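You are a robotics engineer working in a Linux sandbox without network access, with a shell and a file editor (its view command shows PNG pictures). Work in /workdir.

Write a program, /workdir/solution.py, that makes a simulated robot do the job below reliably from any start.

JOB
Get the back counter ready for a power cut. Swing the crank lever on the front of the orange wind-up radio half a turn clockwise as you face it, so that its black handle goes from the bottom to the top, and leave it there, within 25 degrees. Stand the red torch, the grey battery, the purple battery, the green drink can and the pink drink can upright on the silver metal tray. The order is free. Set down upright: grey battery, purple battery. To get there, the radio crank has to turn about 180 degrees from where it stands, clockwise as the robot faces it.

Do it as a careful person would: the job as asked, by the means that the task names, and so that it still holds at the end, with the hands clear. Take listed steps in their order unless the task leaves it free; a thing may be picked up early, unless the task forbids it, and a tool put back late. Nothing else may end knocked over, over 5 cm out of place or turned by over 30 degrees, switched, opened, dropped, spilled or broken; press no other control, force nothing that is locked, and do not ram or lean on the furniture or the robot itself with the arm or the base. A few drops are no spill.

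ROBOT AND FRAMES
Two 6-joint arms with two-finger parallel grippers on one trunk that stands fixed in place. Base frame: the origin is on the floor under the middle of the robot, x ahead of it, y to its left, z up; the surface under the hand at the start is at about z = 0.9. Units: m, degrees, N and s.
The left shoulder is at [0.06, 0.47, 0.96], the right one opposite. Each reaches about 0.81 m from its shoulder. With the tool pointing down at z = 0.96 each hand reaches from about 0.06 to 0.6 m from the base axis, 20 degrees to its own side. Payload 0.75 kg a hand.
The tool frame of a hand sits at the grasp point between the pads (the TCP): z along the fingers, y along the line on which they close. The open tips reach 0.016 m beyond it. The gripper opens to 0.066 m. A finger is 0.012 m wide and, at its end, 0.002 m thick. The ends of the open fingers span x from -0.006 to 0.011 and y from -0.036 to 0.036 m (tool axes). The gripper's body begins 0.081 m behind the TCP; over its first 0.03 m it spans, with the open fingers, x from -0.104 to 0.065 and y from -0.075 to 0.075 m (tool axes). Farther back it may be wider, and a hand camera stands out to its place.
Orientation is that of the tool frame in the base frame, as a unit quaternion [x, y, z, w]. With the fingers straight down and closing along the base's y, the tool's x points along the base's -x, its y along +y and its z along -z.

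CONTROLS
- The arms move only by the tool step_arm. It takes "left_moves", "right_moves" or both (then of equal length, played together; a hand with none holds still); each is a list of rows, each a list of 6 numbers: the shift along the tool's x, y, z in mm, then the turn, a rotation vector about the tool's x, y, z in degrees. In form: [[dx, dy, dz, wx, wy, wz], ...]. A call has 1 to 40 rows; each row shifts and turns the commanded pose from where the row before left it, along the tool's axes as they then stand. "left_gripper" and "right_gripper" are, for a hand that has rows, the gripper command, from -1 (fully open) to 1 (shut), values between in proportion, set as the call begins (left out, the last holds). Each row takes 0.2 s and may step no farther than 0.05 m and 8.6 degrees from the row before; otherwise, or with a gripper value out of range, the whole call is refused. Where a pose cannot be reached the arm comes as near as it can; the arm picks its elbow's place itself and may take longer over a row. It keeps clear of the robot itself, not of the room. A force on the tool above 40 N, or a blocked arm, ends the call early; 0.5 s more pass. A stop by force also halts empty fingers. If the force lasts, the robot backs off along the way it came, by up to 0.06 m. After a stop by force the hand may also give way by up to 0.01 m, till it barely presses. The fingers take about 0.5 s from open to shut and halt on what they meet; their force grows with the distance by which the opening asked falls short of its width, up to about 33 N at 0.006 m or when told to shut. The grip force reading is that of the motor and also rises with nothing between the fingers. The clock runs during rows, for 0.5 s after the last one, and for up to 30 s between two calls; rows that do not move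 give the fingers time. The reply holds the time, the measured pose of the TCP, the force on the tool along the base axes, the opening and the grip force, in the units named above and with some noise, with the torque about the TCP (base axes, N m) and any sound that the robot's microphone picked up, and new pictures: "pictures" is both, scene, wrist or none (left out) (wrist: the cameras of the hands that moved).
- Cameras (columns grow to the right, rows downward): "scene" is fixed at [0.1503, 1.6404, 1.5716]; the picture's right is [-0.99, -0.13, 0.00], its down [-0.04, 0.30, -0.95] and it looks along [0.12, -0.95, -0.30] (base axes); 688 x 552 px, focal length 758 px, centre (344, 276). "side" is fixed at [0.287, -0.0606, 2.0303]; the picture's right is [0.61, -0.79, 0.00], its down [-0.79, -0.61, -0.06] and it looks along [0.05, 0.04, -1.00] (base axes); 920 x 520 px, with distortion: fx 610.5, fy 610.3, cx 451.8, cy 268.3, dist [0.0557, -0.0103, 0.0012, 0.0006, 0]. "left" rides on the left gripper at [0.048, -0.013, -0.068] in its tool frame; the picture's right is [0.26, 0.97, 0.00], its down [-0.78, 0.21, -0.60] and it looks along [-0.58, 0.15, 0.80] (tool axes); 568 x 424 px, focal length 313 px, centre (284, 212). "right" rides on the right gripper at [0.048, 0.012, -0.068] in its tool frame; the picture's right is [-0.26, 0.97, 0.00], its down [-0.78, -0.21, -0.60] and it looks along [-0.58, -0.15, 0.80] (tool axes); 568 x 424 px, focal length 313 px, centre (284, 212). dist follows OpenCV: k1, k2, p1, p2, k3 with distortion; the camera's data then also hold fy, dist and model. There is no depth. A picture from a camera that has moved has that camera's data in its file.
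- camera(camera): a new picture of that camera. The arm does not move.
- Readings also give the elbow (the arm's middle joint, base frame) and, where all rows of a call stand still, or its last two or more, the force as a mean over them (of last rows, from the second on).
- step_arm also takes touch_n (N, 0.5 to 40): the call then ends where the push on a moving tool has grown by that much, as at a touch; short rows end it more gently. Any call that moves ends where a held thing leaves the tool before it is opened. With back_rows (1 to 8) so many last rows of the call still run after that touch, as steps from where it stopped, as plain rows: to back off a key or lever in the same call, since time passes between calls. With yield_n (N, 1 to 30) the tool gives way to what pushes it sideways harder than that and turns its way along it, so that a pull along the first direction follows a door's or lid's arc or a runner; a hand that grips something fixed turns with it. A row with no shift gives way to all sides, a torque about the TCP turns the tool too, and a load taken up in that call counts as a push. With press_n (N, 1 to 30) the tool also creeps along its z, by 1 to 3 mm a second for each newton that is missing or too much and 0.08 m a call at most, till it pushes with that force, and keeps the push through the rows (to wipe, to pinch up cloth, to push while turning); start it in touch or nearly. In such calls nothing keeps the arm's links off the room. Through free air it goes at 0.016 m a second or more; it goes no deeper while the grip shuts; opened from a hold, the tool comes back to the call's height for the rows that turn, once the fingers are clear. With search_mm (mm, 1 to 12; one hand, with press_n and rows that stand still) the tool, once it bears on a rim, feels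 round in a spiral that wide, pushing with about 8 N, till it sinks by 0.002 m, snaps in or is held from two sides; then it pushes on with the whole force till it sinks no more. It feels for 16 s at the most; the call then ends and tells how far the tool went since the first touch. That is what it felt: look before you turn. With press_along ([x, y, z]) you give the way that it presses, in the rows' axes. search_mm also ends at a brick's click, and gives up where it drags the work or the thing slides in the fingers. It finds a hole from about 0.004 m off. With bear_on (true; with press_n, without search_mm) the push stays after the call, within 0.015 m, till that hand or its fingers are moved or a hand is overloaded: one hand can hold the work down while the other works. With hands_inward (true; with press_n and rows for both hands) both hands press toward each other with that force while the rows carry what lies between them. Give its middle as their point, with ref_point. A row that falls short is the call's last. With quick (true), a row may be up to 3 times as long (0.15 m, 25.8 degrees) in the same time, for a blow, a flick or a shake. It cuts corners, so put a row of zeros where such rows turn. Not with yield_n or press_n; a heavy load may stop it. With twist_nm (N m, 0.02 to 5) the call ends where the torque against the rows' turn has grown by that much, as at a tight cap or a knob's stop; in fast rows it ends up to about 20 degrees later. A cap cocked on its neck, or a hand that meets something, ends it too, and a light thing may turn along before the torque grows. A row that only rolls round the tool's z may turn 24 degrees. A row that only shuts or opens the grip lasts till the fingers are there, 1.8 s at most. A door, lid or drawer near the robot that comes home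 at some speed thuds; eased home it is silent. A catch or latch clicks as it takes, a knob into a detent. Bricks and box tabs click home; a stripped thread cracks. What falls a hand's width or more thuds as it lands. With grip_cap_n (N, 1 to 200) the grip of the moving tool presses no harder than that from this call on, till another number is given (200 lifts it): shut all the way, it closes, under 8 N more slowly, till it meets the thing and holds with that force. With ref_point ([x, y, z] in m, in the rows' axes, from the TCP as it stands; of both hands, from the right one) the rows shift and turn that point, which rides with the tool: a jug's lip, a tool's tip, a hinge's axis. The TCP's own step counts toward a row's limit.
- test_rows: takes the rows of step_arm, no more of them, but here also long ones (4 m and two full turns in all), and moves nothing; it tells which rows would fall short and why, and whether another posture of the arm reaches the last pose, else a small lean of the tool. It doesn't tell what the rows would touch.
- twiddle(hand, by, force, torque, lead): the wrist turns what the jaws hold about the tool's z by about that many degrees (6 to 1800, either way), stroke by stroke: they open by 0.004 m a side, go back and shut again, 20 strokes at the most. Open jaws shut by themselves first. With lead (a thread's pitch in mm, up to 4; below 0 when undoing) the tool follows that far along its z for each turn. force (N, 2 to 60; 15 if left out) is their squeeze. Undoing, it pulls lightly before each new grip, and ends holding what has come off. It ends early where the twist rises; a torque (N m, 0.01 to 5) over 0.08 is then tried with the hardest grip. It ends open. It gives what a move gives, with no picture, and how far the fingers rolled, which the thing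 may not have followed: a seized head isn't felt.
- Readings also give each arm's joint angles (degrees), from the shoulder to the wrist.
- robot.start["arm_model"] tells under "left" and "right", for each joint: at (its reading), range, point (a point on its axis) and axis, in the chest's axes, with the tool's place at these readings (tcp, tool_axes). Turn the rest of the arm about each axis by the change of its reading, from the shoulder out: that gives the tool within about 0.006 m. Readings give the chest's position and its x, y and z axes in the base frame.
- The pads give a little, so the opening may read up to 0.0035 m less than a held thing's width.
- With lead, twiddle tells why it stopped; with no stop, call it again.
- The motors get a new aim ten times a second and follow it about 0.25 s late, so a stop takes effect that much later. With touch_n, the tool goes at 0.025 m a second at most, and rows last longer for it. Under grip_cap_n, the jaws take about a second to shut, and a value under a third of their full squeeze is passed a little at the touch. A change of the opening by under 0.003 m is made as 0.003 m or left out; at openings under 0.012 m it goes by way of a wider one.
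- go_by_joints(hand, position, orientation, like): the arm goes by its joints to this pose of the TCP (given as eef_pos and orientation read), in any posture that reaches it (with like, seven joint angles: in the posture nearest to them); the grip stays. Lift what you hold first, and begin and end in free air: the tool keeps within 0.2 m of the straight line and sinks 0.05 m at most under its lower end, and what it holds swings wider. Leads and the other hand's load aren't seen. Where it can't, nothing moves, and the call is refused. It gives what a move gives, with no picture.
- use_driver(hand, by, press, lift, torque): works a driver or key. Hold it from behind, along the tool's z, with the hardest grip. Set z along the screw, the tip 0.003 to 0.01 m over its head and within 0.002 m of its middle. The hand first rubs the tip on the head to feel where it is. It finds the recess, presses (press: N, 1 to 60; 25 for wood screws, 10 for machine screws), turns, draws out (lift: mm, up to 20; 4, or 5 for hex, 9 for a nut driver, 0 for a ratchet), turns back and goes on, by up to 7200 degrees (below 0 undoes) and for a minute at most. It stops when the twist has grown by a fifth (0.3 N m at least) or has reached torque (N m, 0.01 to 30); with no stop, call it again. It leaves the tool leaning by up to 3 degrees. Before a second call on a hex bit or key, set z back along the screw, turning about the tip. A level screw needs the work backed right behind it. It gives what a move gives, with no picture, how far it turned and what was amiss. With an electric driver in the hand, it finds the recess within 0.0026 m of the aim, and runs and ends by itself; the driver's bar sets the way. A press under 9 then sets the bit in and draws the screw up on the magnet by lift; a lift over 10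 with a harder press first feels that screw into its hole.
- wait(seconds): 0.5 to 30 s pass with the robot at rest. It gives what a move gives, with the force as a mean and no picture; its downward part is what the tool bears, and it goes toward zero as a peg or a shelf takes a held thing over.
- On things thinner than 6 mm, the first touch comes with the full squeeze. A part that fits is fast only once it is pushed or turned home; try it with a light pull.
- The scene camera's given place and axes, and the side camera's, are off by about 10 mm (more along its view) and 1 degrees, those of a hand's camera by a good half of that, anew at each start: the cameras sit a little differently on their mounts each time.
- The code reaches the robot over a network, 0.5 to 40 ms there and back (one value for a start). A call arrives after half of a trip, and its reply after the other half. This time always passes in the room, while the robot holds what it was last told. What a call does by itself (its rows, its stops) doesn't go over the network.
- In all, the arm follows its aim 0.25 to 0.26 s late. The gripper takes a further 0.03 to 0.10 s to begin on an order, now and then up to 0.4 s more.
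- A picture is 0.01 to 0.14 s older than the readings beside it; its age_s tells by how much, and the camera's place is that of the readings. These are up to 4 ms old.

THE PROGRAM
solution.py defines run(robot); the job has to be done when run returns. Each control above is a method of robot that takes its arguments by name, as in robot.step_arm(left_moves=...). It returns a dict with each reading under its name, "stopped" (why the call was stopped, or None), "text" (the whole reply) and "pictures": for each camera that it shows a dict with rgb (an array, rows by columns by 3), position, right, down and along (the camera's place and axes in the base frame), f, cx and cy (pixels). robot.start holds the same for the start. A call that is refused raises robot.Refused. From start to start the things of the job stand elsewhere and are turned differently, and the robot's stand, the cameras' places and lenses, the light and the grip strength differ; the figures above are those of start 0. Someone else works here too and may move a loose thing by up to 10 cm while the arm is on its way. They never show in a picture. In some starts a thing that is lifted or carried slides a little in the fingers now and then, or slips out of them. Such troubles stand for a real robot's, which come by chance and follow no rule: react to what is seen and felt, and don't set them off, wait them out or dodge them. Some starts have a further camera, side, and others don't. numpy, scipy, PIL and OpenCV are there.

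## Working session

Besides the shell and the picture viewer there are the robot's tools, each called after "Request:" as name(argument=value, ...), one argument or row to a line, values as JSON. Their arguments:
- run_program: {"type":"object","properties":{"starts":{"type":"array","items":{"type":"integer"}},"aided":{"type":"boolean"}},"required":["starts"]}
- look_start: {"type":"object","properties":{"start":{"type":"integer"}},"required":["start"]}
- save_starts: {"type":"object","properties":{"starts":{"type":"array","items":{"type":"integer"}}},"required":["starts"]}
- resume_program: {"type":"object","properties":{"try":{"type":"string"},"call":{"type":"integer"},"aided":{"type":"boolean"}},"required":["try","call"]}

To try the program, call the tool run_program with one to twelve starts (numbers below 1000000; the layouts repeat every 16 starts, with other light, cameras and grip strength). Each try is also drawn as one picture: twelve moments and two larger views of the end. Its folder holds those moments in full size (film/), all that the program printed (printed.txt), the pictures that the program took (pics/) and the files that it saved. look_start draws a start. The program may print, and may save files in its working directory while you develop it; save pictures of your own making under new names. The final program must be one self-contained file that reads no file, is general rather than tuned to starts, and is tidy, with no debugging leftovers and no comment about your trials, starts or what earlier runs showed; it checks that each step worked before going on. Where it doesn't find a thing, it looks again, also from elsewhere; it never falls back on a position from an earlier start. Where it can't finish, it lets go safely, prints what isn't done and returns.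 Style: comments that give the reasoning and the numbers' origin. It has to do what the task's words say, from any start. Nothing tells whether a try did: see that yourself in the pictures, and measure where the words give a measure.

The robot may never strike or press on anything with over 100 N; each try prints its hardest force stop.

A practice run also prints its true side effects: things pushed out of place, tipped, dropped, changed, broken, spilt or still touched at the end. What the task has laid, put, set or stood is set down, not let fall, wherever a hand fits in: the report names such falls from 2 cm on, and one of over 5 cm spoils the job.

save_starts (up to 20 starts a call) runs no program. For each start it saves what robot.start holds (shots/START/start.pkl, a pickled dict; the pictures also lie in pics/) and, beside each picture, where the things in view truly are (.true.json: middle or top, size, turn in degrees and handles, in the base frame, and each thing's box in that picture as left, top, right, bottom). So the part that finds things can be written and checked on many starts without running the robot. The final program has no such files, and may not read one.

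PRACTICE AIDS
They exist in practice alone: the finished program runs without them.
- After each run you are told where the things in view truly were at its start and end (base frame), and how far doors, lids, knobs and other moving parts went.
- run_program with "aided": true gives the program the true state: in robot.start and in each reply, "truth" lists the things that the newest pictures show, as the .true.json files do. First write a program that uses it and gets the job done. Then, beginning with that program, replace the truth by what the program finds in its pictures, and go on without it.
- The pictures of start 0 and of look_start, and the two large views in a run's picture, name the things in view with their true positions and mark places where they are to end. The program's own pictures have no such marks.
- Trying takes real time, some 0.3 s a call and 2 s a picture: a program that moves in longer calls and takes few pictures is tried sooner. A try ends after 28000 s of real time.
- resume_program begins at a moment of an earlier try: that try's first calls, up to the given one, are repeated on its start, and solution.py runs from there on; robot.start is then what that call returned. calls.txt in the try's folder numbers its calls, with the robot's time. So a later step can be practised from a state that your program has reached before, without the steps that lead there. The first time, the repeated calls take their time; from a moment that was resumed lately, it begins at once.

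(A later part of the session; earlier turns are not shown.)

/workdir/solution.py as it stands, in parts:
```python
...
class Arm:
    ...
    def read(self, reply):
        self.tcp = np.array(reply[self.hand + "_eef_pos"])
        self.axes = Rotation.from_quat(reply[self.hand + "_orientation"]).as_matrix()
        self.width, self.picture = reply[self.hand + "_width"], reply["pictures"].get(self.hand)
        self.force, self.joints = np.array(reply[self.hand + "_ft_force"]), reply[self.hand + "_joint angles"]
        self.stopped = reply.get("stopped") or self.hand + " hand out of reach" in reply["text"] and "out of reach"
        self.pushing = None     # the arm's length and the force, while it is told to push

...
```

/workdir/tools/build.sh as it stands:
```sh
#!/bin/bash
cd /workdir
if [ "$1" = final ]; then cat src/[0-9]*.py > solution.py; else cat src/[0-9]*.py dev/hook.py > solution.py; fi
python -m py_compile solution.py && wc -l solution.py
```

Request:
run_program(
  starts=[148,144,147,149,150,153],
  aided=true,
)

```text
start 148: the program ran to its end; ended at 679 s after 281 calls; force stops 0; side effects: none; picture: runs/036_start148/film.png
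truly, at the start (base frame, m): radio crank middle [0.657, 0.14, 0.961], turned to 0.0 degrees (shut 0.0, open 360.0); torch battery middle [0.341, -0.252, 0.93], turned -22.0 degrees; baking tray middle [0.479, 0.142, 0.909], turned 102.0 degrees; torch middle [0.402, -0.143, 0.975], turned 105.0 degrees; torch battery middle [0.511, -0.242, 0.93], turned -160.0 degrees; drink can middle [0.344, 0.523, 0.967], turned -59.0 degrees; drink can middle [0.433, 0.468, 0.967], turned -3.0 degrees; wind-up radio power switch middle [0.67, 0.25, 1.035], turned to 0.0 degrees (shut 0.0, open 90.0); pod key middle [0.599, 0.43, 0.904], turned -72.0 degrees; pod key middle [0.6, 0.486, 0.904], turned -78.0 degrees
truly, at the end (base frame, m): radio crank middle [0.657, 0.14, 0.961], turned to 0.0 degrees (shut 0.0, open 360.0); torch battery middle [0.415, 0.1, 0.934], turned 30.0 degrees; baking tray middle [0.48, 0.141, 0.909], turned 102.0 degrees; torch middle [0.517, 0.061, 0.979], turned -20.0 degrees; torch battery middle [0.444, 0.015, 0.934], turned -169.0 degrees; drink can middle [0.497, 0.16, 0.971], turned -105.0 degrees; drink can middle [0.419, 0.232, 0.971], turned -37.0 degrees
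truly, parts that move: radio crank turns from 0 (shut) to 360 (open) degrees: 0 at the start, 0 to 0 on the way, 0 at the end; wind-up radio power switch turns from 0 (shut) to 90 (open) degrees: 0 at the start, 0 to 0 on the way, 0 at the end
Setback (red torch): dropped by the test
Setback (purple battery): dropped by the test
Done: the crank is at the top and the things are on the tray.
calls 282 time 678.9 cpu 101

start 144: the program ran to its end; ended at 585 s after 246 calls; force stops 0; side effects: none; picture: runs/036_start144/film.png
truly, at the start (base frame, m): radio crank middle [0.657, 0.09, 0.961], turned to 0.0 degrees (shut 0.0, open 360.0); torch battery middle [0.308, -0.386, 0.93], turned -103.0 degrees; baking tray middle [0.475, 0.037, 0.909], turned 82.0 degrees; torch middle [0.38, -0.243, 0.975], turned 52.0 degrees; torch battery middle [0.503, -0.314, 0.93], turned 45.0 degrees; drink can middle [0.364, 0.408, 0.967], turned 133.0 degrees; drink can middle [0.368, 0.303, 0.967], turned -91.0 degrees; pod key middle [0.565, 0.309, 0.904], turned -72.0 degrees; wind-up radio power switch middle [0.67, 0.2, 1.035], turned to 0.0 degrees (shut 0.0, open 90.0); pod key middle [0.565, 0.366, 0.904], turned -78.0 degrees
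truly, at the end (base frame, m): radio crank middle [0.657, 0.09, 0.961], turned to 0.0 degrees (shut 0.0, open 360.0); torch battery middle [0.394, -0.05, 0.934], turned -91.0 degrees; baking tray middle [0.475, 0.037, 0.909], turned 82.0 degrees; torch middle [0.505, -0.001, 0.979], turned 66.0 degrees; torch battery middle [0.494, -0.095, 0.934], turned 98.0 degrees; drink can middle [0.419, 0.138, 0.971], turned 102.0 degrees; drink can middle [0.522, 0.12, 0.971], turned -143.0 degrees
truly, parts that move: radio crank turns from 0 (shut) to 360 (open) degrees: 0 at the start, 0 to 0 on the way, 0 at the end; wind-up radio power switch turns from 0 (shut) to 90 (open) degrees: 0 at the start, 0 to 0 on the way, 0 at the end
Setback (red torch): dropped by the test
Setback (grey battery): dropped by the test
Done: the crank is at the top and the things are on the tray.
calls 247 time 584.7 cpu 91

start 147: the program ran to its end; ended at 578 s after 248 calls; force stops 0; side effects: none; picture: runs/036_start147/film.png
truly, at the start (base frame, m): radio crank middle [0.657, 0.09, 0.961], turned to 0.0 degrees (shut 0.0, open 360.0); torch battery middle [0.412, -0.322, 0.93], turned 139.0 degrees; baking tray middle [0.458, 0.031, 0.909], turned 15.0 degrees; torch middle [0.35, -0.215, 0.975], turned -152.0 degrees; torch battery middle [0.571, -0.219, 0.93], turned -39.0 degrees; drink can middle [0.386, 0.47, 0.967], turned -135.0 degrees; drink can middle [0.451, 0.289, 0.967], turned 16.0 degrees; pod key middle [0.533, 0.38, 0.904], turned -72.0 degrees; wind-up radio power switch middle [0.67, 0.2, 1.035], turned to 0.0 degrees (shut 0.0, open 90.0); pod key middle [0.533, 0.437, 0.904], turned -78.0 degrees; pod key middle [0.534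, 0.493, 0.904], turned -84.0 degrees
truly, at the end (base frame, m): radio crank middle [0.657, 0.09, 0.961], turned to 0.0 degrees (shut 0.0, open 360.0); torch battery middle [0.38, -0.057, 0.934], turned -111.0 degrees; baking tray middle [0.458, 0.031, 0.909], turned 15.0 degrees; torch middle [0.353, 0.044, 0.979], turned 121.0 degrees; torch battery middle [0.461, 0.001, 0.934], turned -61.0 degrees; drink can middle [0.432, 0.106, 0.971], turned 151.0 degrees; drink can middle [0.537, 0.064, 0.971], turned -13.0 degrees
truly, parts that move: radio crank turns from 0 (shut) to 360 (open) degrees: 0 at the start, 0 to 0 on the way, 0 at the end; wind-up radio power switch turns from 0 (shut) to 90 (open) degrees: 0 at the start, 0 to 0 on the way, 0 at the end
Setback (red torch): dropped by the test
Setback (grey battery): dropped by the test
Done: the crank is at the top and the things are on the tray.
calls 249 time 578.0 cpu 90

start 149: the program ran to its end; ended at 628 s after 281 calls; force stops 0; side effects: none; picture: runs/036_start149/film.png
truly, at the start (base frame, m): radio crank middle [0.657, -0.11, 0.961], turned to 0.0 degrees (shut 0.0, open 360.0); torch battery middle [0.504, -0.434, 0.93], turned 68.0 degrees; baking tray middle [0.443, -0.106, 0.909], turned -68.0 degrees; torch middle [0.416, -0.398, 0.975], turned -16.0 degrees; torch battery middle [0.688, -0.394, 0.93], turned -2.0 degrees; drink can middle [0.445, 0.176, 0.967], turned -4.0 degrees; drink can middle [0.482, 0.272, 0.967], turned -169.0 degrees; wind-up radio power switch middle [0.67, 0.0, 1.035], turned to 0.0 degrees (shut 0.0, open 90.0); pod key middle [0.674, 0.18, 0.904], turned -72.0 degrees
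truly, at the end (base frame, m): radio crank middle [0.657, -0.11, 0.961], turned to 0.0 degrees (shut 0.0, open 360.0); torch battery middle [0.37, -0.132, 0.934], turned -180.0 degrees; baking tray middle [0.443, -0.106, 0.909], turned -68.0 degrees; torch middle [0.426, -0.207, 0.979], turned -145.0 degrees; torch battery middle [0.526, -0.178, 0.934], turned 38.0 degrees; drink can middle [0.468, -0.062, 0.971], turned -69.0 degrees; drink can middle [0.374, -0.016, 0.971], turned -173.0 degrees
truly, parts that move: radio crank turns from 0 (shut) to 360 (open) degrees: 0 at the start, 0 to 0 on the way, 0 at the end; wind-up radio power switch turns from 0 (shut) to 90 (open) degrees: 0 at the start, 0 to 0 on the way, 0 at the end; petty cash box lid turns from 0 (shut) to 105 (open) degrees: -0 at the start, -0 to -0 on the way, -0 at the end; pod key cabinet door turns from 0 (shut) to 105 (open) degrees: 0 at the start, 0 to 0 on the way, 0 at the end
Setback (red torch): dropped by the test
Setback (grey battery): dropped by the test
The red torch has slid 6 mm in the fingers.
Done: the crank is at the top and the things are on the tray.
calls 282 time 627.9 cpu 104

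start 150: the program ran to its end; ended at 920 s after 358 calls; force stops 0; side effects: none; picture: runs/036_start150/film.png
truly, at the start (base frame, m): radio crank middle [0.657, 0.09, 0.961], turned to 0.0 degrees (shut 0.0, open 360.0); torch battery middle [0.436, -0.276, 0.93], turned 2.0 degrees; baking tray middle [0.387, 0.072, 0.909], turned -77.0 degrees; torch middle [0.285, -0.231, 0.975], turned 58.0 degrees; torch battery middle [0.562, -0.21, 0.93], turned -134.0 degrees; drink can middle [0.324, 0.351, 0.967], turned -179.0 degrees; drink can middle [0.375, 0.442, 0.967], turned 24.0 degrees; pod key middle [0.535, 0.38, 0.904], turned -72.0 degrees; wind-up radio power switch middle [0.67, 0.2, 1.035], turned to 0.0 degrees (shut 0.0, open 90.0); pod key middle [0.535, 0.437, 0.904], turned -78.0 degrees; pod key middle [0.536, 0.493, 0.904], turned -84.0 degrees
truly, at the end (base frame, m): radio crank middle [0.657, 0.09, 0.961], turned to 0.0 degrees (shut 0.0, open 360.0); torch battery middle [0.359, -0.075, 0.934], turned -41.0 degrees; baking tray middle [0.387, 0.072, 0.909], turned -77.0 degrees; torch middle [0.336, 0.14, 0.979], turned -84.0 degrees; torch battery middle [0.322, 0.049, 0.934], turned -145.0 degrees; drink can middle [0.452, -0.015, 0.971], turned 50.0 degrees; drink can middle [0.414, 0.188, 0.971], turned -31.0 degrees
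truly, parts that move: radio crank turns from 0 (shut) to 360 (open) degrees: 0 at the start, 0 to 0 on the way, 0 at the end; wind-up radio power switch turns from 0 (shut) to 90 (open) degrees: 0 at the start, 0 to 0 on the way, 0 at the end; pod key cabinet door turns from 0 (shut) to 105 (open) degrees: 0 at the start, 0 to 0 on the way, 0 at the end; petty cash box lid turns from 0 (shut) to 105 (open) degrees: -0 at the start, -0 to -0 on the way, -0 at the end
The green can has slid 25 mm in the fingers.
Setback (green can): the green can doesn't show where it was put
Setback (green can): stopped in row 26 (right hand): the held thing left the tool; the commanded pose is now the measured one
Setback (red torch): dropped by the test
Setback (grey battery): stopped in row 14 (right hand): the held thing left the tool; the commanded pose is now the measured one
Setback (purple battery): dropped by the test
The pink can has slid 19 mm in the fingers.
Done: the crank is at the top and the things are on the tray.
calls 359 time 919.6 cpu 160

start 153: the program ran to its end; ended at 661 s after 281 calls; force stops 0; side effects: none; picture: runs/036_start153/film.png
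truly, at the start (base frame, m): radio crank middle [0.657, 0.04, 0.961], turned to 0.0 degrees (shut 0.0, open 360.0); torch battery middle [0.464, -0.27, 0.93], turned -125.0 degrees; baking tray middle [0.453, -0.009, 0.909], turned 162.0 degrees; torch middle [0.442, -0.361, 0.975], turned 6.0 degrees; torch battery middle [0.54, -0.308, 0.93], turned 175.0 degrees; drink can middle [0.35, 0.389, 0.967], turned 136.0 degrees; drink can middle [0.479, 0.392, 0.967], turned 96.0 degrees; wind-up radio power switch middle [0.67, 0.15, 1.035], turned to 0.0 degrees (shut 0.0, open 90.0); pod key middle [0.612, 0.33, 0.904], turned -72.0 degrees
truly, at the end (base frame, m): radio crank middle [0.657, 0.04, 0.961], turned to 0.0 degrees (shut 0.0, open 360.0); torch battery middle [0.441, -0.066, 0.934], turned -96.0 degrees; baking tray middle [0.453, -0.009, 0.909], turned 161.0 degrees; torch middle [0.484, 0.018, 0.979], turned -12.0 degrees; torch battery middle [0.52, -0.09, 0.934], turned -87.0 degrees; drink can middle [0.349, -0.004, 0.971], turned 92.0 degrees; drink can middle [0.377, 0.091, 0.971], turned 40.0 degrees
truly, parts that move: radio crank turns from 0 (shut) to 360 (open) degrees: 0 at the start, 0 to 0 on the way, 0 at the end; wind-up radio power switch turns from 0 (shut) to 90 (open) degrees: 0 at the start, 0 to 0 on the way, 0 at the end; pod key cabinet door turns from 0 (shut) to 105 (open) degrees: 0 at the start, 0 to 0 on the way, 0 at the end
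Setback (red torch): dropped by the test
Setback (grey battery): dropped by the test
Done: the crank is at the top and the things are on the tray.
calls 282 time 661.1 cpu 104
```

```bash
cd /workdir && ls && wc -l src/* && awk 'length>120 {print FILENAME": "FNR}' src/*.py; cp -r src src_v10; bash tools/build.sh final; wc -l solution.py; python -c "import ast;ast.parse(open('solution.py').read())"
```

```text
__pycache__
dev
exp
pics
runs
shots
solution.py
src
src_v1
src_v2
src_v3
src_v4
src_v5
src_v6
src_v7
src_v8
src_v9
start0
tools
view
    13 src/00_head.py
   107 src/10_geom.py
   178 src/20_view.py
   267 src/30_solids.py
   156 src/40_fixtures.py
   151 src/50_reach.py
   174 src/60_scene.py
   279 src/70_plan.py
   168 src/80_arm.py
   481 src/90_job.py
  1974 total
1974 solution.py
1974 solution.py
```

```bash
cd /workdir && cat src/00_head.py src/80_arm.py
```

```text
"""Get the back counter ready for a power cut: swing the radio's crank from the bottom to the top, and
stand the torch, two batteries and two cans on the tray.

Everything is found with the two hand cameras, by fitting models of the things to the edges and colours
in their pictures. A picture tells where a thing is from the hand, so the errors of the arm's readings
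mostly cancel when the fingers go there.

The job runs as a loop: plan the order, hands, grasps and spots for what is left; look closely; do the
first step; look whether it worked. After a setback the hands get clear, the thing is looked for anew
and the plan is made again. At the end everything is looked at once more.

Lengths are in metres, forces in newtons, and angles in degrees unless said otherwise.
"""

# ---------------------------------------------------------------- one arm

# The shoulder and the elbow trail their command by a set angle whichever way they turn, and the
# shoulder also droops. Far out, that is 0.03 m between going up and going down. A little less than
# the measured friction is made up for, so that nothing overshoots. The droop is learnt as it goes.
FRICTION, USUAL_DROOP = np.radians([0.8, 0.32]), np.radians([0.5, 0.0])


class Setback(Exception):
    """A step didn't work out; the job looks again and plans anew."""


class Arm:
    """One arm.

    pose:     where its tool is meant to be.
    command:  what the robot was last told, as (point, axes); rows are relative to that.
    """

    def __init__(self, robot, hand):
        self.robot, self.hand, self.bias = robot, hand, Bias(hand)
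        self.read(robot.start)
        self.command, self.slack, self.droop, self.weight = (self.tcp, self.axes), USUAL_DROOP, USUAL_DROOP, 0.0
        self.pose = make_poses(self.tcp, heading(-self.axes[:, 0]), 0)

    def read(self, reply):
        self.tcp = np.array(reply[self.hand + "_eef_pos"])
        self.axes = Rotation.from_quat(reply[self.hand + "_orientation"]).as_matrix()
        self.width, self.picture = reply[self.hand + "_width"], reply["pictures"].get(self.hand)
        self.force, self.joints = np.array(reply[self.hand + "_ft_force"]), reply[self.hand + "_joint angles"]
        self.stopped = reply.get("stopped") or self.hand + " hand out of reach" in reply["text"] and "out of reach"
        self.pushing = None     # the arm's length and the force, while it is told to push

    def play(self, frames, rest=2, **options):
        """Command (point, axes) frames in turn, then stand still. Gives why it stopped, if it did."""
        rows, commands = [], [self.command]
        for point, axes in [*frames, *[frames[-1] if frames else self.command] * rest]:
            start, start_axes = commands[-1]
            spin = turn_vector(start_axes.T @ axes)
            count = 1 + int(max(np.linalg.norm(point - start) / 0.045, np.degrees(np.linalg.norm(spin)) / 8))
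            for k in range(count):
                rows.append((np.r_[1000 * (point - start) @ commands[-1][1], np.degrees(spin)] / count).tolist())
                commands.append((start + (point - start) * (k + 1) / count, start_axes @ turn(spin * (k + 1) / count)))
        for k in range(0, len(rows), 40):
            try:
                self.read(self.robot.step_arm(**{self.hand + "_moves": rows[k:k + 40]}, **options))
            except self.robot.Refused as why:
                return f"a move was refused: {why}"
            self.command = commands[min(k + 40, len(rows))]
            if stopped := self.stopped:
                self.reset()
                return stopped
        return None

    def by_joints(self, point, axes, like):
        try:
            self.read(self.robot.go_by_joints(hand=self.hand, position=point.tolist(), like=like,
                                              orientation=Rotation.from_matrix(axes).as_quat().tolist()))
        except self.robot.Refused as why:
            print(f"The {self.hand} arm didn't go by its joints: {why}")
            return False
        self.command, self.slack = (point, axes), self.droop
        return True

    def reset(self):
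        """After a stop, or a pose out of reach, the robot changes its command without telling just
        how. Sending the arm to where it is makes the command known again."""
        self.command = self.tcp, self.axes
        self.by_joints(*self.command, self.joints)

    def unflip(self, pose):
        """A wrist that went through being straight is flipped over and soon meets its limits. If it
        is, the arm goes to a pose with the wrist bent the usual way."""
        flipped = self.joints[5] < 0 or abs(self.joints[4]) > 150
        if flipped and self.by_joints(pose[:3], tool_axes(pose), [*self.joints[:4], 0, 100, 0]):
            self.pose = pose

    def follow(self, poses, speed=0.15, **options):
        """Go through poses at about a speed in m/s, easing in and out."""
        poses = np.vstack([self.pose, poses])
        legs = np.diff(poses, axis=0)
        rows = np.maximum(np.linalg.norm(legs[:, :3], axis=1) / (0.2 * speed), abs(legs[:, 3:]).sum(1) / (40 * speed))
        marks = np.r_[0, np.cumsum(rows + 1e-6)]
        pace = np.r_[0, np.cumsum(np.sin(np.linspace(0.25, np.pi - 0.25, 1 + int(1.3 * marks[-1]))) ** 0.5)]
        poses = np.array([np.interp(marks[-1] * pace / pace[-1], marks, column) for column in poses.T]).T
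        poses = within_reach(self.hand, poses)
        frames, angles = [], elbow_for(self.hand, backed(poses, WRIST_TO_TCP)[:, :3])[1]
        for pose, change in zip(poses[1:], np.diff(angles, axis=0)):
            self.slack = np.clip(self.slack + 5 * change, -FRICTION, FRICTION)      # crosses over as a joint turns back
            frames.append(braced(self.hand, pose, self.weight * UP, self.slack - self.droop))
        stopped = self.play(frames, **options)
        self.pose = poses[-1]
        if stopped:
            miss = (np.linalg.norm(poses[:, :3] - self.tcp, axis=1)
                    + 0.1 * np.linalg.norm(tool_axes(poses) - self.axes, axis=(1, 2)))
            self.pose = np.r_[self.tcp, poses[miss.argmin(), 3:]]
            raise Setback(stopped)

    def learn_droop(self):
        """After a move through free air: take in a part of how far the hand has ended too low."""
        sunk = (self.pose[2] - self.tcp[2]) / level_distance(self.tcp, SHOULDER[self.hand])
        self.droop = np.clip(self.droop + [0.25 * sunk, 0], 0, np.radians(2))

    def relax(self):
        """Stop pushing: be told to be where the hand is."""
        self.pose, self.slack = np.r_[self.tcp, self.pose[3:]], np.zeros(2)
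        self.play([(self.tcp + self.droop[0] * level_distance(self.tcp, SHOULDER[self.hand]) * UP, self.axes)])

    def shift(self, shift, speed=0.06, **options):
        self.follow(shifted(self.pose, shift), speed, **options)

    def rise(self, height):
        """Straight up till the readings show a height."""
        for _ in range(4):
            if self.tcp[2] < height - 0.004:
                self.shift((height - self.tcp[2]) * UP, 0.05, rest=1)

    def settle(self, point, tolerance):
        """Friction leaves the tool some millimetres off its aim, so the aim is moved by what is
        missing, till that is within a tolerance: ahead, to the side and up. Friction accounts for
        0.01 at most; a tool that stays farther from its aim touches something, and isn't pushed on."""
        side = unit(self.axes[:, 1] * [1, 1, 0])
        frame = np.array([np.cross(side, UP), side, UP])
        for _ in range(7):
            missing = frame @ (point - self.tcp)
            if (abs(missing) <= tolerance).all() or np.linalg.norm(self.pose[:3] - self.tcp) > 0.016:
                return
            self.shift(np.clip(0.8 * missing * (abs(missing) > 0.5 * np.array(tolerance)), -0.01, 0.01) @ frame, rest=1)

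    def squared(self, pose, axis):
        """The pose, rolled so that the fingers truly close at right angles to an axis."""
        axes = tool_axes(pose)
        x, y, _ = axis @ turn(self.bias.tilt(pose[:3], axes)[0]) @ axes
        return pose + [0, 0, 0, 0, 0, np.clip(np.degrees(np.arctan(y / x)), -15, 15)]

    def fingers(self, opening, rest=4, **options):
        self.play([], rest, **{self.hand + "_gripper": 1 - 2 * opening / OPEN}, **options)

    def look(self):
        self.picture = None
        for _ in range(3):
            self.play([], 1, pictures="wrist")
            if self.picture:
                return View(self.picture, (self.tcp, self.axes), self.width, self.bias)
        raise Setback(f"the {self.hand} camera gives no picture")

    def push(self, pose, force, **options):
        """Make for a pose against a force, which is built up by 6 N a row.

        Along its own length a stretched arm is stiff, some 20 N a millimetre. So the wrist is sent
        that way only so far that the whole reading stays under the 40 N that stop the arm; what is
        left over, the hand makes up by swinging."""
        def length_at(point, axes):
            return np.linalg.norm(point - WRIST_TO_TCP * axes[:, 2] - SHOULDER[self.hand])

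        last_length, last_force = self.pushing or (length_at(*self.command), np.zeros(3))
        line = unit(arm_shape(self.hand, pose)[1] - SHOULDER[self.hand])
        wanted, *nudged = (length_at(pose[:3], tool_axes(pose + nudge)) for nudge in np.eye(6)[[0, 3, 4]])
        softness = (UPPER_ARM ** 2 - wanted ** 2 / 4) / 210
        along, room = line @ (force - last_force - self.force), 28 - 0.6 * np.linalg.norm(force)
        length = np.clip(wanted, last_length - softness * (along + room), last_length - softness * (along - room))
        slope = np.array(nudged) - wanted
        pose = pose + np.r_[0, 0, 0, np.clip(slope * (length - wanted) / (slope @ slope + 0.0005 ** 2), -5, 5), 0]
        self.pose = shifted(pose, (length - length_at(pose[:3], tool_axes(pose))) * line)
        forces = np.linspace(last_force, force, 2 + int(np.linalg.norm(force - last_force) / 6))[1:]
        if not self.play([braced(self.hand, self.pose, force, -self.droop) for force in forces], 1, **options):
            self.pushing = length, force
```

```bash
cd /workdir && sed -n 1,330p src/90_job.py
```

```text
# ---------------------------------------------------------------- the job

GRIP_FORCE = 20         # holds a full can well and doesn't dent it
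KNOB_FORCE = 9          # the pads have to twist on the crank's handle; a hard grip triples the effort
SURVEY_HEIGHT = 1.27    # as high as the wrist can still look down from
SAFE_HEIGHT = 1.09      # the fingertips clear the torch, which is the tallest thing
ATTEMPTS = 6            # setbacks after which a step is given up


def perch(hand, bearing):
    """High and drawn in, out of the other arm's way, with the camera toward a bearing."""
    return from_polar(hand, [0.2, bearing, SURVEY_HEIGHT, 0, 12, 0])


def viewpoint(hand, point, back, height, lean):
    """So far short of a point, or as near to that as the arm gets without stretching."""
    span, wrist = point - SHOULDER[hand], -WRIST_TO_TCP * tool_axes(np.array([0, 0, 0, 0, lean, 0]))[:, 2]
    farthest = np.sqrt(0.575 ** 2 - (height + wrist[2] - SHOULDER[hand][2]) ** 2) - wrist[0]
    return from_polar(hand, [np.clip(np.hypot(*span[:2]) - back, 0.19, farthest), heading(span), height, 0, lean, 0])


class Load:
    """A thing in the fingers, in the tool's frame."""

    def __init__(self, arm, thing, grasp, middle, axis):
        self.thing, self.grip, self.grasp = thing, grip_for(thing), grasp
        self.middle, self.axis = (middle - grasp[:3]) @ arm.axes, axis @ arm.axes
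        self.floor = arm.tcp[2] - self.depth(arm.axes)      # the counter's height as this hand reads it
        self.marks = self.skin(arm.look())

    def depth(self, axes):
        """How far under the TCP its lowest point is."""
        solid, steep = self.thing.solid, np.clip(axes[2] @ self.axis, -1, 1)
        return max(end * steep * solid.height / 2 + np.sqrt(1 - steep ** 2) * radius
                   for end, radius in ((1, solid.sides[0, 0]), (-1, solid.radius))) - axes[2] @ self.middle

    def balls(self):
        solid = self.thing.solid
        along = np.linspace(-0.5, 0.5, 5)[:, None] * (solid.height - solid.radius)
        return np.c_[self.middle + along * self.axis, np.full(5, solid.radius)]

    def skin(self, view):
        """The side that faces the camera, unrolled at a millimetre a row from 0.04 under its foot:
        how sharply the brightness changes along it, and NaN where it is out of sight."""
        solid, axes = self.thing.solid, turn(view.tilt) @ view.tool
        foot = view.tcp + axes @ (self.middle - self.axis * solid.height / 2)
        frame, away, _ = solid.frame(view.eye, foot, axes @ self.axis)
        z, around = np.mgrid[-0.04:solid.height + 0.005:0.001, -0.7:0.7:0.05]
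        local = np.dstack([solid.radius * np.cos(around), solid.radius * np.sin(around), z])
        pixels = view.index(view.project(foot + local @ frame))
        slope = np.diff(cv2.GaussianBlur(log_colours(view.rgb, 1.5)[0][pixels], (0, 0), 1), axis=0)
        in_sight = view.free[pixels] & (away * np.cos(around) > solid.radius)
        return np.where(in_sight[1:], np.sqrt(abs(slope)), np.nan)

    def sight(self, view):
        """Take in how far it has slid toward its foot since the last picture: the shift at which the
        marks on its side match best. A shift that leaves less of them to compare counts for less, and
        one that would take its top out of the pads isn't tried."""
        now, matches = self.skin(view), np.zeros(40)
        room = self.thing.solid.height / 2 + self.middle @ self.axis + 0.008
        for shift in range(min(int(1000 * room), 40)):
            before, after = self.marks[40:], now[40 - shift:len(now) - shift]
            both = np.isfinite(before + after)
            if both.sum() > 300:
                matches[shift] = np.corrcoef(before[both], after[both])[0, 1] * np.sqrt(both.mean())
        if (slid := np.nan_to_num(matches).argmax()) > 3:
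            print(f"The {self.thing.name} has slid {slid} mm in the fingers.")
            self.middle = self.middle - 0.001 * slid * self.axis
        self.marks = self.skin(view)

    def held(self, arm):
        return arm.width > 0.6 * self.grip.width

    def where(self, arm):
        """The thing as it is if it is let go now."""
        axis = arm.axes @ self.axis
        place = at_height(arm.tcp + arm.axes @ self.middle, TOP)
        return Thing(self.thing.name, place, 0.008, axis if lies(axis) else UP)


class Job:
    def __init__(self, robot):
        self.arms = {hand: Arm(robot, hand) for hand in HANDS}
        self.scene, self.setbacks = Scene(), Counter()
        self.push = 2.0     # what the crank takes, as far as is known

    # ---- getting about and looking

    def travel(self, arm, goal):
        arm.follow(find_route(arm.hand, arm.pose, goal, hand_balls(arm.hand, arm.width), self.scene.obstacles()))
        arm.learn_droop()

    def park(self, arm):
        goal = perch(arm.hand, heading(at_height(self.scene.tray, TOP) - SHOULDER[arm.hand]))
        if np.linalg.norm(goal[:3] - arm.pose[:3]) > 0.03:
            self.travel(arm, goal)

    def other(self, hand):
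        return self.arms[HANDS[hand == HANDS[0]]]

    def choose(self, hand):
        """The arm that is to work, with the other one out of its way."""
        self.park(self.other(hand))
        return self.arms[hand]

    def look_from(self, hand, pose):
        arm = self.choose(hand)
        self.travel(arm, pose)
        return arm.look()

    def withdraw(self, arm):
        """After a setback: open, draw back a little and go straight up, above all that stands."""
        for attempt in range(3):
            try:
                if arm.tcp[2] < SAFE_HEIGHT - 0.01:
                    arm.weight = 0.0
                    arm.fingers(OPEN)
                    if arm.tcp[0] > self.scene.pivot[0] - 0.11 or attempt:
                        arm.follow(shifted(backed(arm.pose, 0.04), 0.015 * UP), 0.05)
                    arm.rise(SAFE_HEIGHT)
                break
            except Setback as why:
                print("While drawing back:", why)
        arm.unflip(perch(arm.hand, heading(arm.tcp - SHOULDER[arm.hand])))

    def sweep_views(self, arm, bearings):
        """Pictures from high up, where nothing can be hit, the first from where the hand is."""
        shots = [(arm.picture, (arm.tcp, arm.axes))]
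        for bearing in bearings:
            ends = to_polar(arm.hand, np.array([arm.pose, perch(arm.hand, INWARD[arm.hand] * bearing)]))
            arm.follow(from_polar(arm.hand, np.linspace(*ends, 9)), pictures="wrist")
            shots.append((arm.picture, (arm.tcp, arm.axes)))
        quality, mount = fit_mount(arm.hand, [picture for picture, _ in shots], shots[-1][1])
        if quality > 0.3:
            arm.bias.mount = mount
        return [View(picture, pose, OPEN, arm.bias) for picture, pose in shots]

    def survey(self):
        """Find the radio, the tray and the things; from other bearings if the first don't show them."""
        scene, views = self.scene, []
        for bearings in ((50, 25, 0), (60, 37, 12)):
            fresh = [view for arm in self.arms.values() for view in self.sweep_views(arm, bearings)]
            views += fresh
            radios = [RadioSighting(view) for view in fresh]
            radio = max(radios, key=lambda sighting: sighting.score)
            if radio.score < 0.42:
                continue
            scene.pivot, scene.pivot_error, scene.angle = radio.place, radio.error, radio.angle
            for sighting in radios:
                if sighting.score > 0.5 and level_distance(sighting.place, radio.place) < 0.06:
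                    sighting.view.bias.learn(sighting.view, sighting.tilt)
            scene.see_things([view.align() for view in views])
            score, tray = fit_box([view.align() for view in views], "tray")
            if score > 0.5:
                scene.tray = tray
                for name in ("basket", "cash box"):
                    score, pose = fit_box(views, name)
                    if score > 0.2:
                        scene.boxes[name] = pose
                return self.view_tray(first=True)
        raise Setback("the radio or the tray isn't in sight")

    def view_tray(self, first=False):
        """Both hands look at the tray from close above; their errors partly cancel. Later looks
        are hindered by what stands on it, so they only count if it has clearly been moved."""
        scene = self.scene
        views = [self.look_from(hand, viewpoint(hand, at_height(scene.tray, TOP), 0.12, 1.18, 8)) for hand in HANDS]
        seen = scene.see_things(views)
        pose, moved = scene.find_tray(views)
        if first or moved:
            scene.tray = pose
        return seen

    def viewpoints(self, name):
        """Where to look for a thing, in sets that are weighed together, as one view may have it hidden
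        and show a look-alike: both hands round its last place, then each over its half of the counter."""
        if name in self.scene.things:
            place = self.scene.things[name].place
            yield [(hand, viewpoint(hand, place, back, height, lean))
                   for hand in sorted(HANDS, key=lambda hand: -level_distance(place, SHOULDER[hand]))
                   for back, height, lean in ((0.05, 1.18, 0), (0.12, 1.13, 20))]
        for hand in HANDS:
            yield [(hand, from_polar(hand, [radius, INWARD[hand] * bearing, 1.18, 0, 10, 0]))
                   for radius, bearing in ((0.22, 55), (0.4, 45), (0.4, 20), (0.22, 20), (0.22, -20), (0.4, -10))]

    def look_for(self, name):
        for poses in self.viewpoints(name):
            if name in self.scene.see_things([self.look_from(hand, pose) for hand, pose in poses]):
                return
        self.setbacks[name] += ATTEMPTS // 2 - 1        # a second search is all that is worth it
        raise Setback(f"the {name} is nowhere in sight")

    def preview(self, name, hand):
        """A look from a safe height at what a step is about, and at what stands round it."""
        scene = self.scene
        point, back, lean = (scene.pivot, 0.22, 30) if name == CRANK else (scene.things[name].place, 0.12, 20)
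        view = self.look_from(hand, viewpoint(hand, point, back, 1.12, lean))
        seen = scene.see_things([view])
        scene.see_boxes(view)
        if not (scene.see_radio(view) if name == CRANK else name in seen):
            raise Setback(f"the {name} doesn't show where it was")

    # ---- the crank

    def swing_crank(self, step):
        """Stroke by stroke, with a close look before and after each."""
        scene, arm = self.scene, self.choose(step.hand)
        arm.fingers(KNOB_OPENING)
        for _ in range(9):
            stroke, believed = next(strokes(scene, arm.hand)), scene.angle
            hold = stroke.pose(stroke.handles[0, 0], believed)
            scene.failed[CRANK].append(hold)        # till it has worked
            sighting = scene.see_radio(self.look_from(arm.hand, crank_lookout(hold)))
            if not sighting:
                raise Setback("the crank isn't in sight")
            if CRANK in self.open_steps() and abs(scene.angle - believed) < 15:
                self.take_handle(arm, stroke, sighting)
                try:
                    self.wind(arm, stroke)
                finally:
                    self.leave_handle(arm)
            elif CRANK not in self.open_steps():
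                return
            scene.failed[CRANK].pop()
        raise Setback("the crank doesn't get to the top")

    def take_handle(self, arm, stroke, sighting):
        """Come in slowly along the fingers. The readings' error changes as the wrist rolls, so the
        handle is sighted once more with the wrist as it will hold it."""
        angle, handle = sighting.angle, sighting.handle
        arm.follow(shifted(backed(stroke.pose(handle, angle), 0.06), 0.008 * UP))
        again = RadioSighting(arm.look(), sighting.place)
        if again.score > 0.35 and np.linalg.norm(again.handle - handle) < 0.02:
            handle = again.handle
        hold = stroke.pose(handle, angle)
        near = backed(hold, 0.035)
        arm.follow(near, 0.06)
        arm.settle(near[:3], [0.003, 0.003, 0.003])
        arm.shift(hold[:3] - arm.tcp, 0.03)
        arm.settle(hold[:3], [0.003, 0.0025, 0.0025])
        arm.fingers(0, 7, grip_cap_n=KNOB_FORCE)
        if not 0.016 < arm.width < 0.032:
            self.leave_handle(arm)
            raise Setback("the crank's handle isn't in the fingers")

    def leave_handle(self, arm):
        """Stop pushing, open and draw back."""
        arm.relax()
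        arm.fingers(KNOB_OPENING)
        arm.follow([shifted(arm.pose, 0.004 * UP), shifted(backed(arm.pose, 0.06), 0.01 * UP)], 0.07)

    def wind(self, arm, stroke):
        """Lead the handle round to the end of a stroke. Each command lies a few degrees ahead of
        it, and beyond that by as much as the arm gives way to the push. That push grows while the
        crank stays behind and drops when it runs ahead. Where the hand strays from the handle's
        circle, the pads are sliding, and it is pushed back."""
        scene, goal = self.scene, stroke.angles[-1]
        handle = arm.tcp + KNOB_HOLD * arm.axes[:, 2]
        centre, way = handle - CRANK_RADIUS * crank_arm(scene.angle), np.sign(goal - scene.angle)
        stalls, astray = 0, 0.0
        while way * (goal - scene.angle) > 2 and stalls < 14:
            before, aim = scene.angle, scene.angle + 8 * way
            arm.push(stroke.pose(handle + CRANK_RADIUS * (crank_arm(aim) - crank_arm(before)), aim),
                     self.push * crank_arm(aim + 90 * way) - np.clip(800 * astray, -6, 6) * crank_arm(aim),
                     grip_cap_n=max(KNOB_FORCE, 4 + self.push / 2))
            handle = arm.tcp + KNOB_HOLD * arm.axes[:, 2]
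            _, y, z = handle - centre
            astray = np.hypot(y, z) - CRANK_RADIUS
            if abs(astray) > 0.013 or arm.width < 0.016:
                raise Setback("the crank's handle slipped out")
            scene.angle = (np.degrees(np.arctan2(y, -z)) + 90) % 360 - 90
            stalls += way * (scene.angle - before) < 2
            # A degree of the crank is 0.9 mm, for which the arm pushes with about 0.3 N.
            self.push = np.clip(self.push + 0.3 * way * (aim - scene.angle), 0, 30)
        self.push = max(self.push - 2, 0)

    # ---- the five things

    def move_thing(self, step):
        """Take a thing to its spot. If it can't be put there, it goes back to where it was."""
        if step.cost > 8:       # the hand would be 0.017 deep in something
            raise Setback(f"there is no safe way to take the {step.name}")
        scene, arm = self.scene, self.choose(step.hand)
        arm.fingers(grip_for(scene.things[step.name]).opening)
        scene.failed[step.name].append(step.take)       # till it has worked
        poses = self.hover(arm, scene.things[step.name], step.take)
        load = poses and self.pick(arm, scene.things[step.name], *poses)
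        scene.failed[step.name].pop()
        if not load:
            return
        put = step.put
        if not lies(tool_axes(put) @ load.axis):
            put = arm.squared(put + [0, 0, 0, 0, np.degrees(np.arccos(-load.axis[2])) - put[4], 0], UP)
        try:
            arrived = self.bring(arm, load, put) and not self.tray_has_moved(self.other(arm.hand))
            if not arrived:
                self.bring(arm, load, load.grasp)
            self.set_down(arm, load)
        finally:
            scene.things[step.name] = load.where(arm)
        self.let_go(arm, load)
        scene.fetches[step.name] += lies(scene.things[step.name].axis)
        if not arrived:
            self.view_tray()
            raise Setback(f"the {step.name} had to be put back")

    def hover(self, arm, thing, take):
        """Sight the thing from close behind and go to straight above it. Gives the aim that brings
        the hand to the grasp, and that grasp; or None if the plan no longer fits how it stands.

        Someone may move it meanwhile, so it is looked at once more from above. Little of it shows
        there; in doubt, the hand goes back for a better look, which then has to be clear."""
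        for _ in range(2):
            view = self.look_from(arm.hand, lookout(take, thing.top(), lies(thing.axis)))
            sighting = self.scene.see_things([view]).get(thing.name)
            if not sighting:
                raise Setback(f"the {thing.name} doesn't show where it was")
            if level_distance(sighting.place, thing.place) > 0.02 or sighting.axis @ thing.axis < 0.97:
                return None
            axis = self.scene.things[thing.name].axis
            grasp = arm.squared(np.r_[hold_point(sighting.foot, sighting.axis, grip_for(thing)), take[3:]], axis)
            over = above(grasp, thing.top() + sighting.rise)
            arm.follow(over, 0.08)
            arm.settle(over[:3], [0.003, 0.0012, 0.008])
            check = fit_thing(arm.look(), thing.name, sighting.place, axis, 0.004)
            if check.score > min(0.65, 1.6 * check.seen) and level_distance(check.place, sighting.place) < 0.012:
                break
        else:
            if not sighting.clear:
```

```bash
cd /workdir && sed -n 330,481p src/90_job.py; cat runs/036_start150/printed.txt | head -60
```

```text
            if not sighting.clear:
                raise Setback(f"the {thing.name} doesn't show under the hand")
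        return shifted(arm.pose, (grasp[2] - over[2]) * UP), grasp

    def pick(self, arm, thing, aim, grasp):
        """Come straight down round the thing and close on it. Beside one that lies, a fingertip may
        well meet the counter or the tray first; the width that the fingers close to then decides."""
        grip = grip_for(thing)
        arm.follow(aim, 0.04)
        if arm.tcp[2] - grasp[2] > (0.02 if lies(thing.axis) else 0.012):
            raise Setback(f"a finger came down on the {thing.name}")
        arm.settle(grasp[:3], [0.004, 0.003, 0.003])
        arm.fingers(0, 7, grip_cap_n=GRIP_FORCE)
        if abs(arm.width - grip.width + 0.001) > 0.006:
            raise Setback(f"the {thing.name} isn't in the fingers")
        arm.weight = grip.weight
        return Load(arm, thing, grasp, grasp[:3] + thing.axis * (thing.solid.height / 2 - grip.height), thing.axis)

    def bring(self, arm, load, put):
        """Carry the load to over a spot, at a second try if the arm is stopped. Gives whether it is there."""
        for _ in range(2):
            try:
                self.carry(arm, load, put)
                return True
            except Setback as why:
                if not load.held(arm):
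                    raise
                print(f"While carrying the {load.thing.name}:", why)
        return False

    def tray_has_moved(self, arm):
        """The idle hand looks on from afar. That is rough, so it raises the alarm only once."""
        moved = not self.setbacks["tray"] and self.scene.find_tray([arm.look()])[1]
        self.setbacks["tray"] += moved
        return moved

    def lift(self, arm, load):
        """To the height for carrying, and higher if a picture shows that the load has slid."""
        arm.rise(load.floor + load.depth(arm.axes) + CARRY_HEIGHT)
        load.sight(arm.look())
        if not load.held(arm):
            raise Setback(f"the {load.thing.name} has slipped out")
        arm.rise(load.floor + load.depth(arm.axes) + CARRY_HEIGHT)

    def carry(self, arm, load, put):
        """Slowly, and no higher than the tray's rim asks for, so that a slip does little harm. A load
        that has slid would catch on that rim, so the hand stops short of it for another look."""
        scene = self.scene
        for short_of_rim in (True, False):
            self.lift(arm, load)
            goal = np.r_[put[:2], load.floor + load.depth(tool_axes(put)) + CARRY_HEIGHT, put[3:]]
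            balls, obstacles = np.r_[hand_balls(arm.hand, arm.width), load.balls()], scene.obstacles(load.thing.name)
            route = find_route(arm.hand, np.r_[arm.tcp, arm.pose[3:]], goal, balls, obstacles, scene.edge())
            if short_of_rim:
                gaps = level_gap(scene.tray_outline(), *route.T[:2]) - load.thing.solid.radius
                route = route[np.minimum.accumulate(gaps) > 0.02]
            arm.follow(route, 0.06)
        arm.settle(goal[:3], [0.006, 0.006, 1.0])
        load.sight(arm.look())

    def set_down(self, arm, load):
        """Lower it till the hand no longer follows: then it rests on what is under it. The joints
        can also stick for a step or two, so a halt well above the tray has to last longer. The aim
        never gets more than 0.025 under the hand, which presses with some 12 N."""
        floor = load.floor + load.depth(arm.axes)
        try:
            arm.shift(min(floor + 0.018 - arm.tcp[2], -0.005) * UP, 0.04, rest=1)
            heights = [np.inf] * 4 + [arm.tcp[2]]
            while (heights[-3 if arm.tcp[2] < floor + 0.009 else -5] - arm.tcp[2] > 0.003
                   and floor - 0.045 < arm.tcp[2] < arm.pose[2] + 0.025):
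                arm.shift(-0.004 * UP, 0.03, rest=1)
                heights.append(arm.tcp[2])
        except Setback:
            if arm.tcp[2] > floor + 0.012 or not load.held(arm):
                raise

    def let_go(self, arm, load):
        """Open, leave straight up and see that the thing stays as it was put."""
        thing, put = self.scene.things[load.thing.name], np.r_[arm.tcp, arm.pose[3:]]
        top = thing.top() + arm.tcp[2] - load.depth(arm.axes) - TOP
        arm.weight = 0.0
        arm.fingers(load.grip.opening)
        arm.rise(above(put, top)[2])
        arm.follow(shifted(lookout(put, top, lies(thing.axis)), SAG * UP), 0.08)
        if thing.name not in self.scene.see_things([arm.look()]):
            raise Setback(f"the {thing.name} doesn't show where it was put")

    # ---- the whole

    def open_steps(self):
        """The crank counts as done within half of the 25 degrees that are allowed."""
        things = [name for name in LOOKS if not self.scene.on_tray(name)]
        return things if abs(self.scene.angle - 180) <= 12 else [CRANK, *things]

    def attempt(self, name, action, *arguments):
        """Do a part of a step. After a setback the hands get clear and its thing is looked for anew."""
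        try:
            action(*arguments)
            return True
        except Setback as why:
            print(f"Setback ({name}):", why)
            self.setbacks[name] += 1
            if name in self.scene.things:
                self.scene.things[name].lost, self.scene.things[name].error = True, 0.03
            for arm in self.arms.values():
                self.withdraw(arm)
            return False

    def do_step(self, step, todo):
        self.preview(step.name, step.hand)
        if step.name in self.open_steps():
            step = plan(self.scene, todo, [step.name])[0]
            (self.swing_crank if step.name == CRANK else self.move_thing)(step)

    def confirm(self):
        """Look at everything again, since a later step may have upset an earlier one."""
        scene, seen = self.scene, self.view_tray()
        self.preview(CRANK, min(HANDS, key=lambda hand: level_distance(scene.pivot, SHOULDER[hand])))
        for name in LOOKS:
            if scene.on_tray(name) and name not in seen:
                scene.things[name].lost = True

    def work(self):
        """Step by step till a last look finds nothing left that is worth trying."""
        scene, confirmed = self.scene, False
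        for _ in range(40):
            todo = [name for name in self.open_steps() if self.setbacks[name] < ATTEMPTS]
            missing = [name for name in todo if name != CRANK and scene.missing(name)]
            if missing:
                self.attempt(missing[0], self.look_for, missing[0])
            elif todo:
                # A step that keeps failing waits for the others, which may make room for it.
                fewest = min(self.setbacks[name] // 2 for name in todo)
                step = plan(scene, todo, [name for name in todo if self.setbacks[name] // 2 == fewest])[0]
                self.attempt(step.name, self.do_step, step, todo)
                confirmed = False
            elif confirmed or self.setbacks["last look"] > 1:
                break
            else:
                confirmed = self.attempt("last look", self.confirm)


def run(robot):
    job = Job(robot)
    if not any(job.attempt("first look", job.survey) for _ in range(2)):
        print("Nothing is done: the radio and the tray weren't found.")
        return
    job.work()
    for arm in job.arms.values():
        job.attempt("leaving", job.park, arm)
    left = job.open_steps()
    print("Not done: " + ", ".join(left) if left else "Done: the crank is at the top and the things are on the tray.")
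The green can has slid 25 mm in the fingers.
Setback (green can): the green can doesn't show where it was put
Setback (green can): stopped in row 26 (right hand): the held thing left the tool; the commanded pose is now the measured one
Setback (red torch): dropped by the test
Setback (grey battery): stopped in row 14 (right hand): the held thing left the tool; the commanded pose is now the measured one
Setback (purple battery): dropped by the test
The pink can has slid 19 mm in the fingers.
Done: the crank is at the top and the things are on the tray.
calls 359 time 919.6 cpu 160
```

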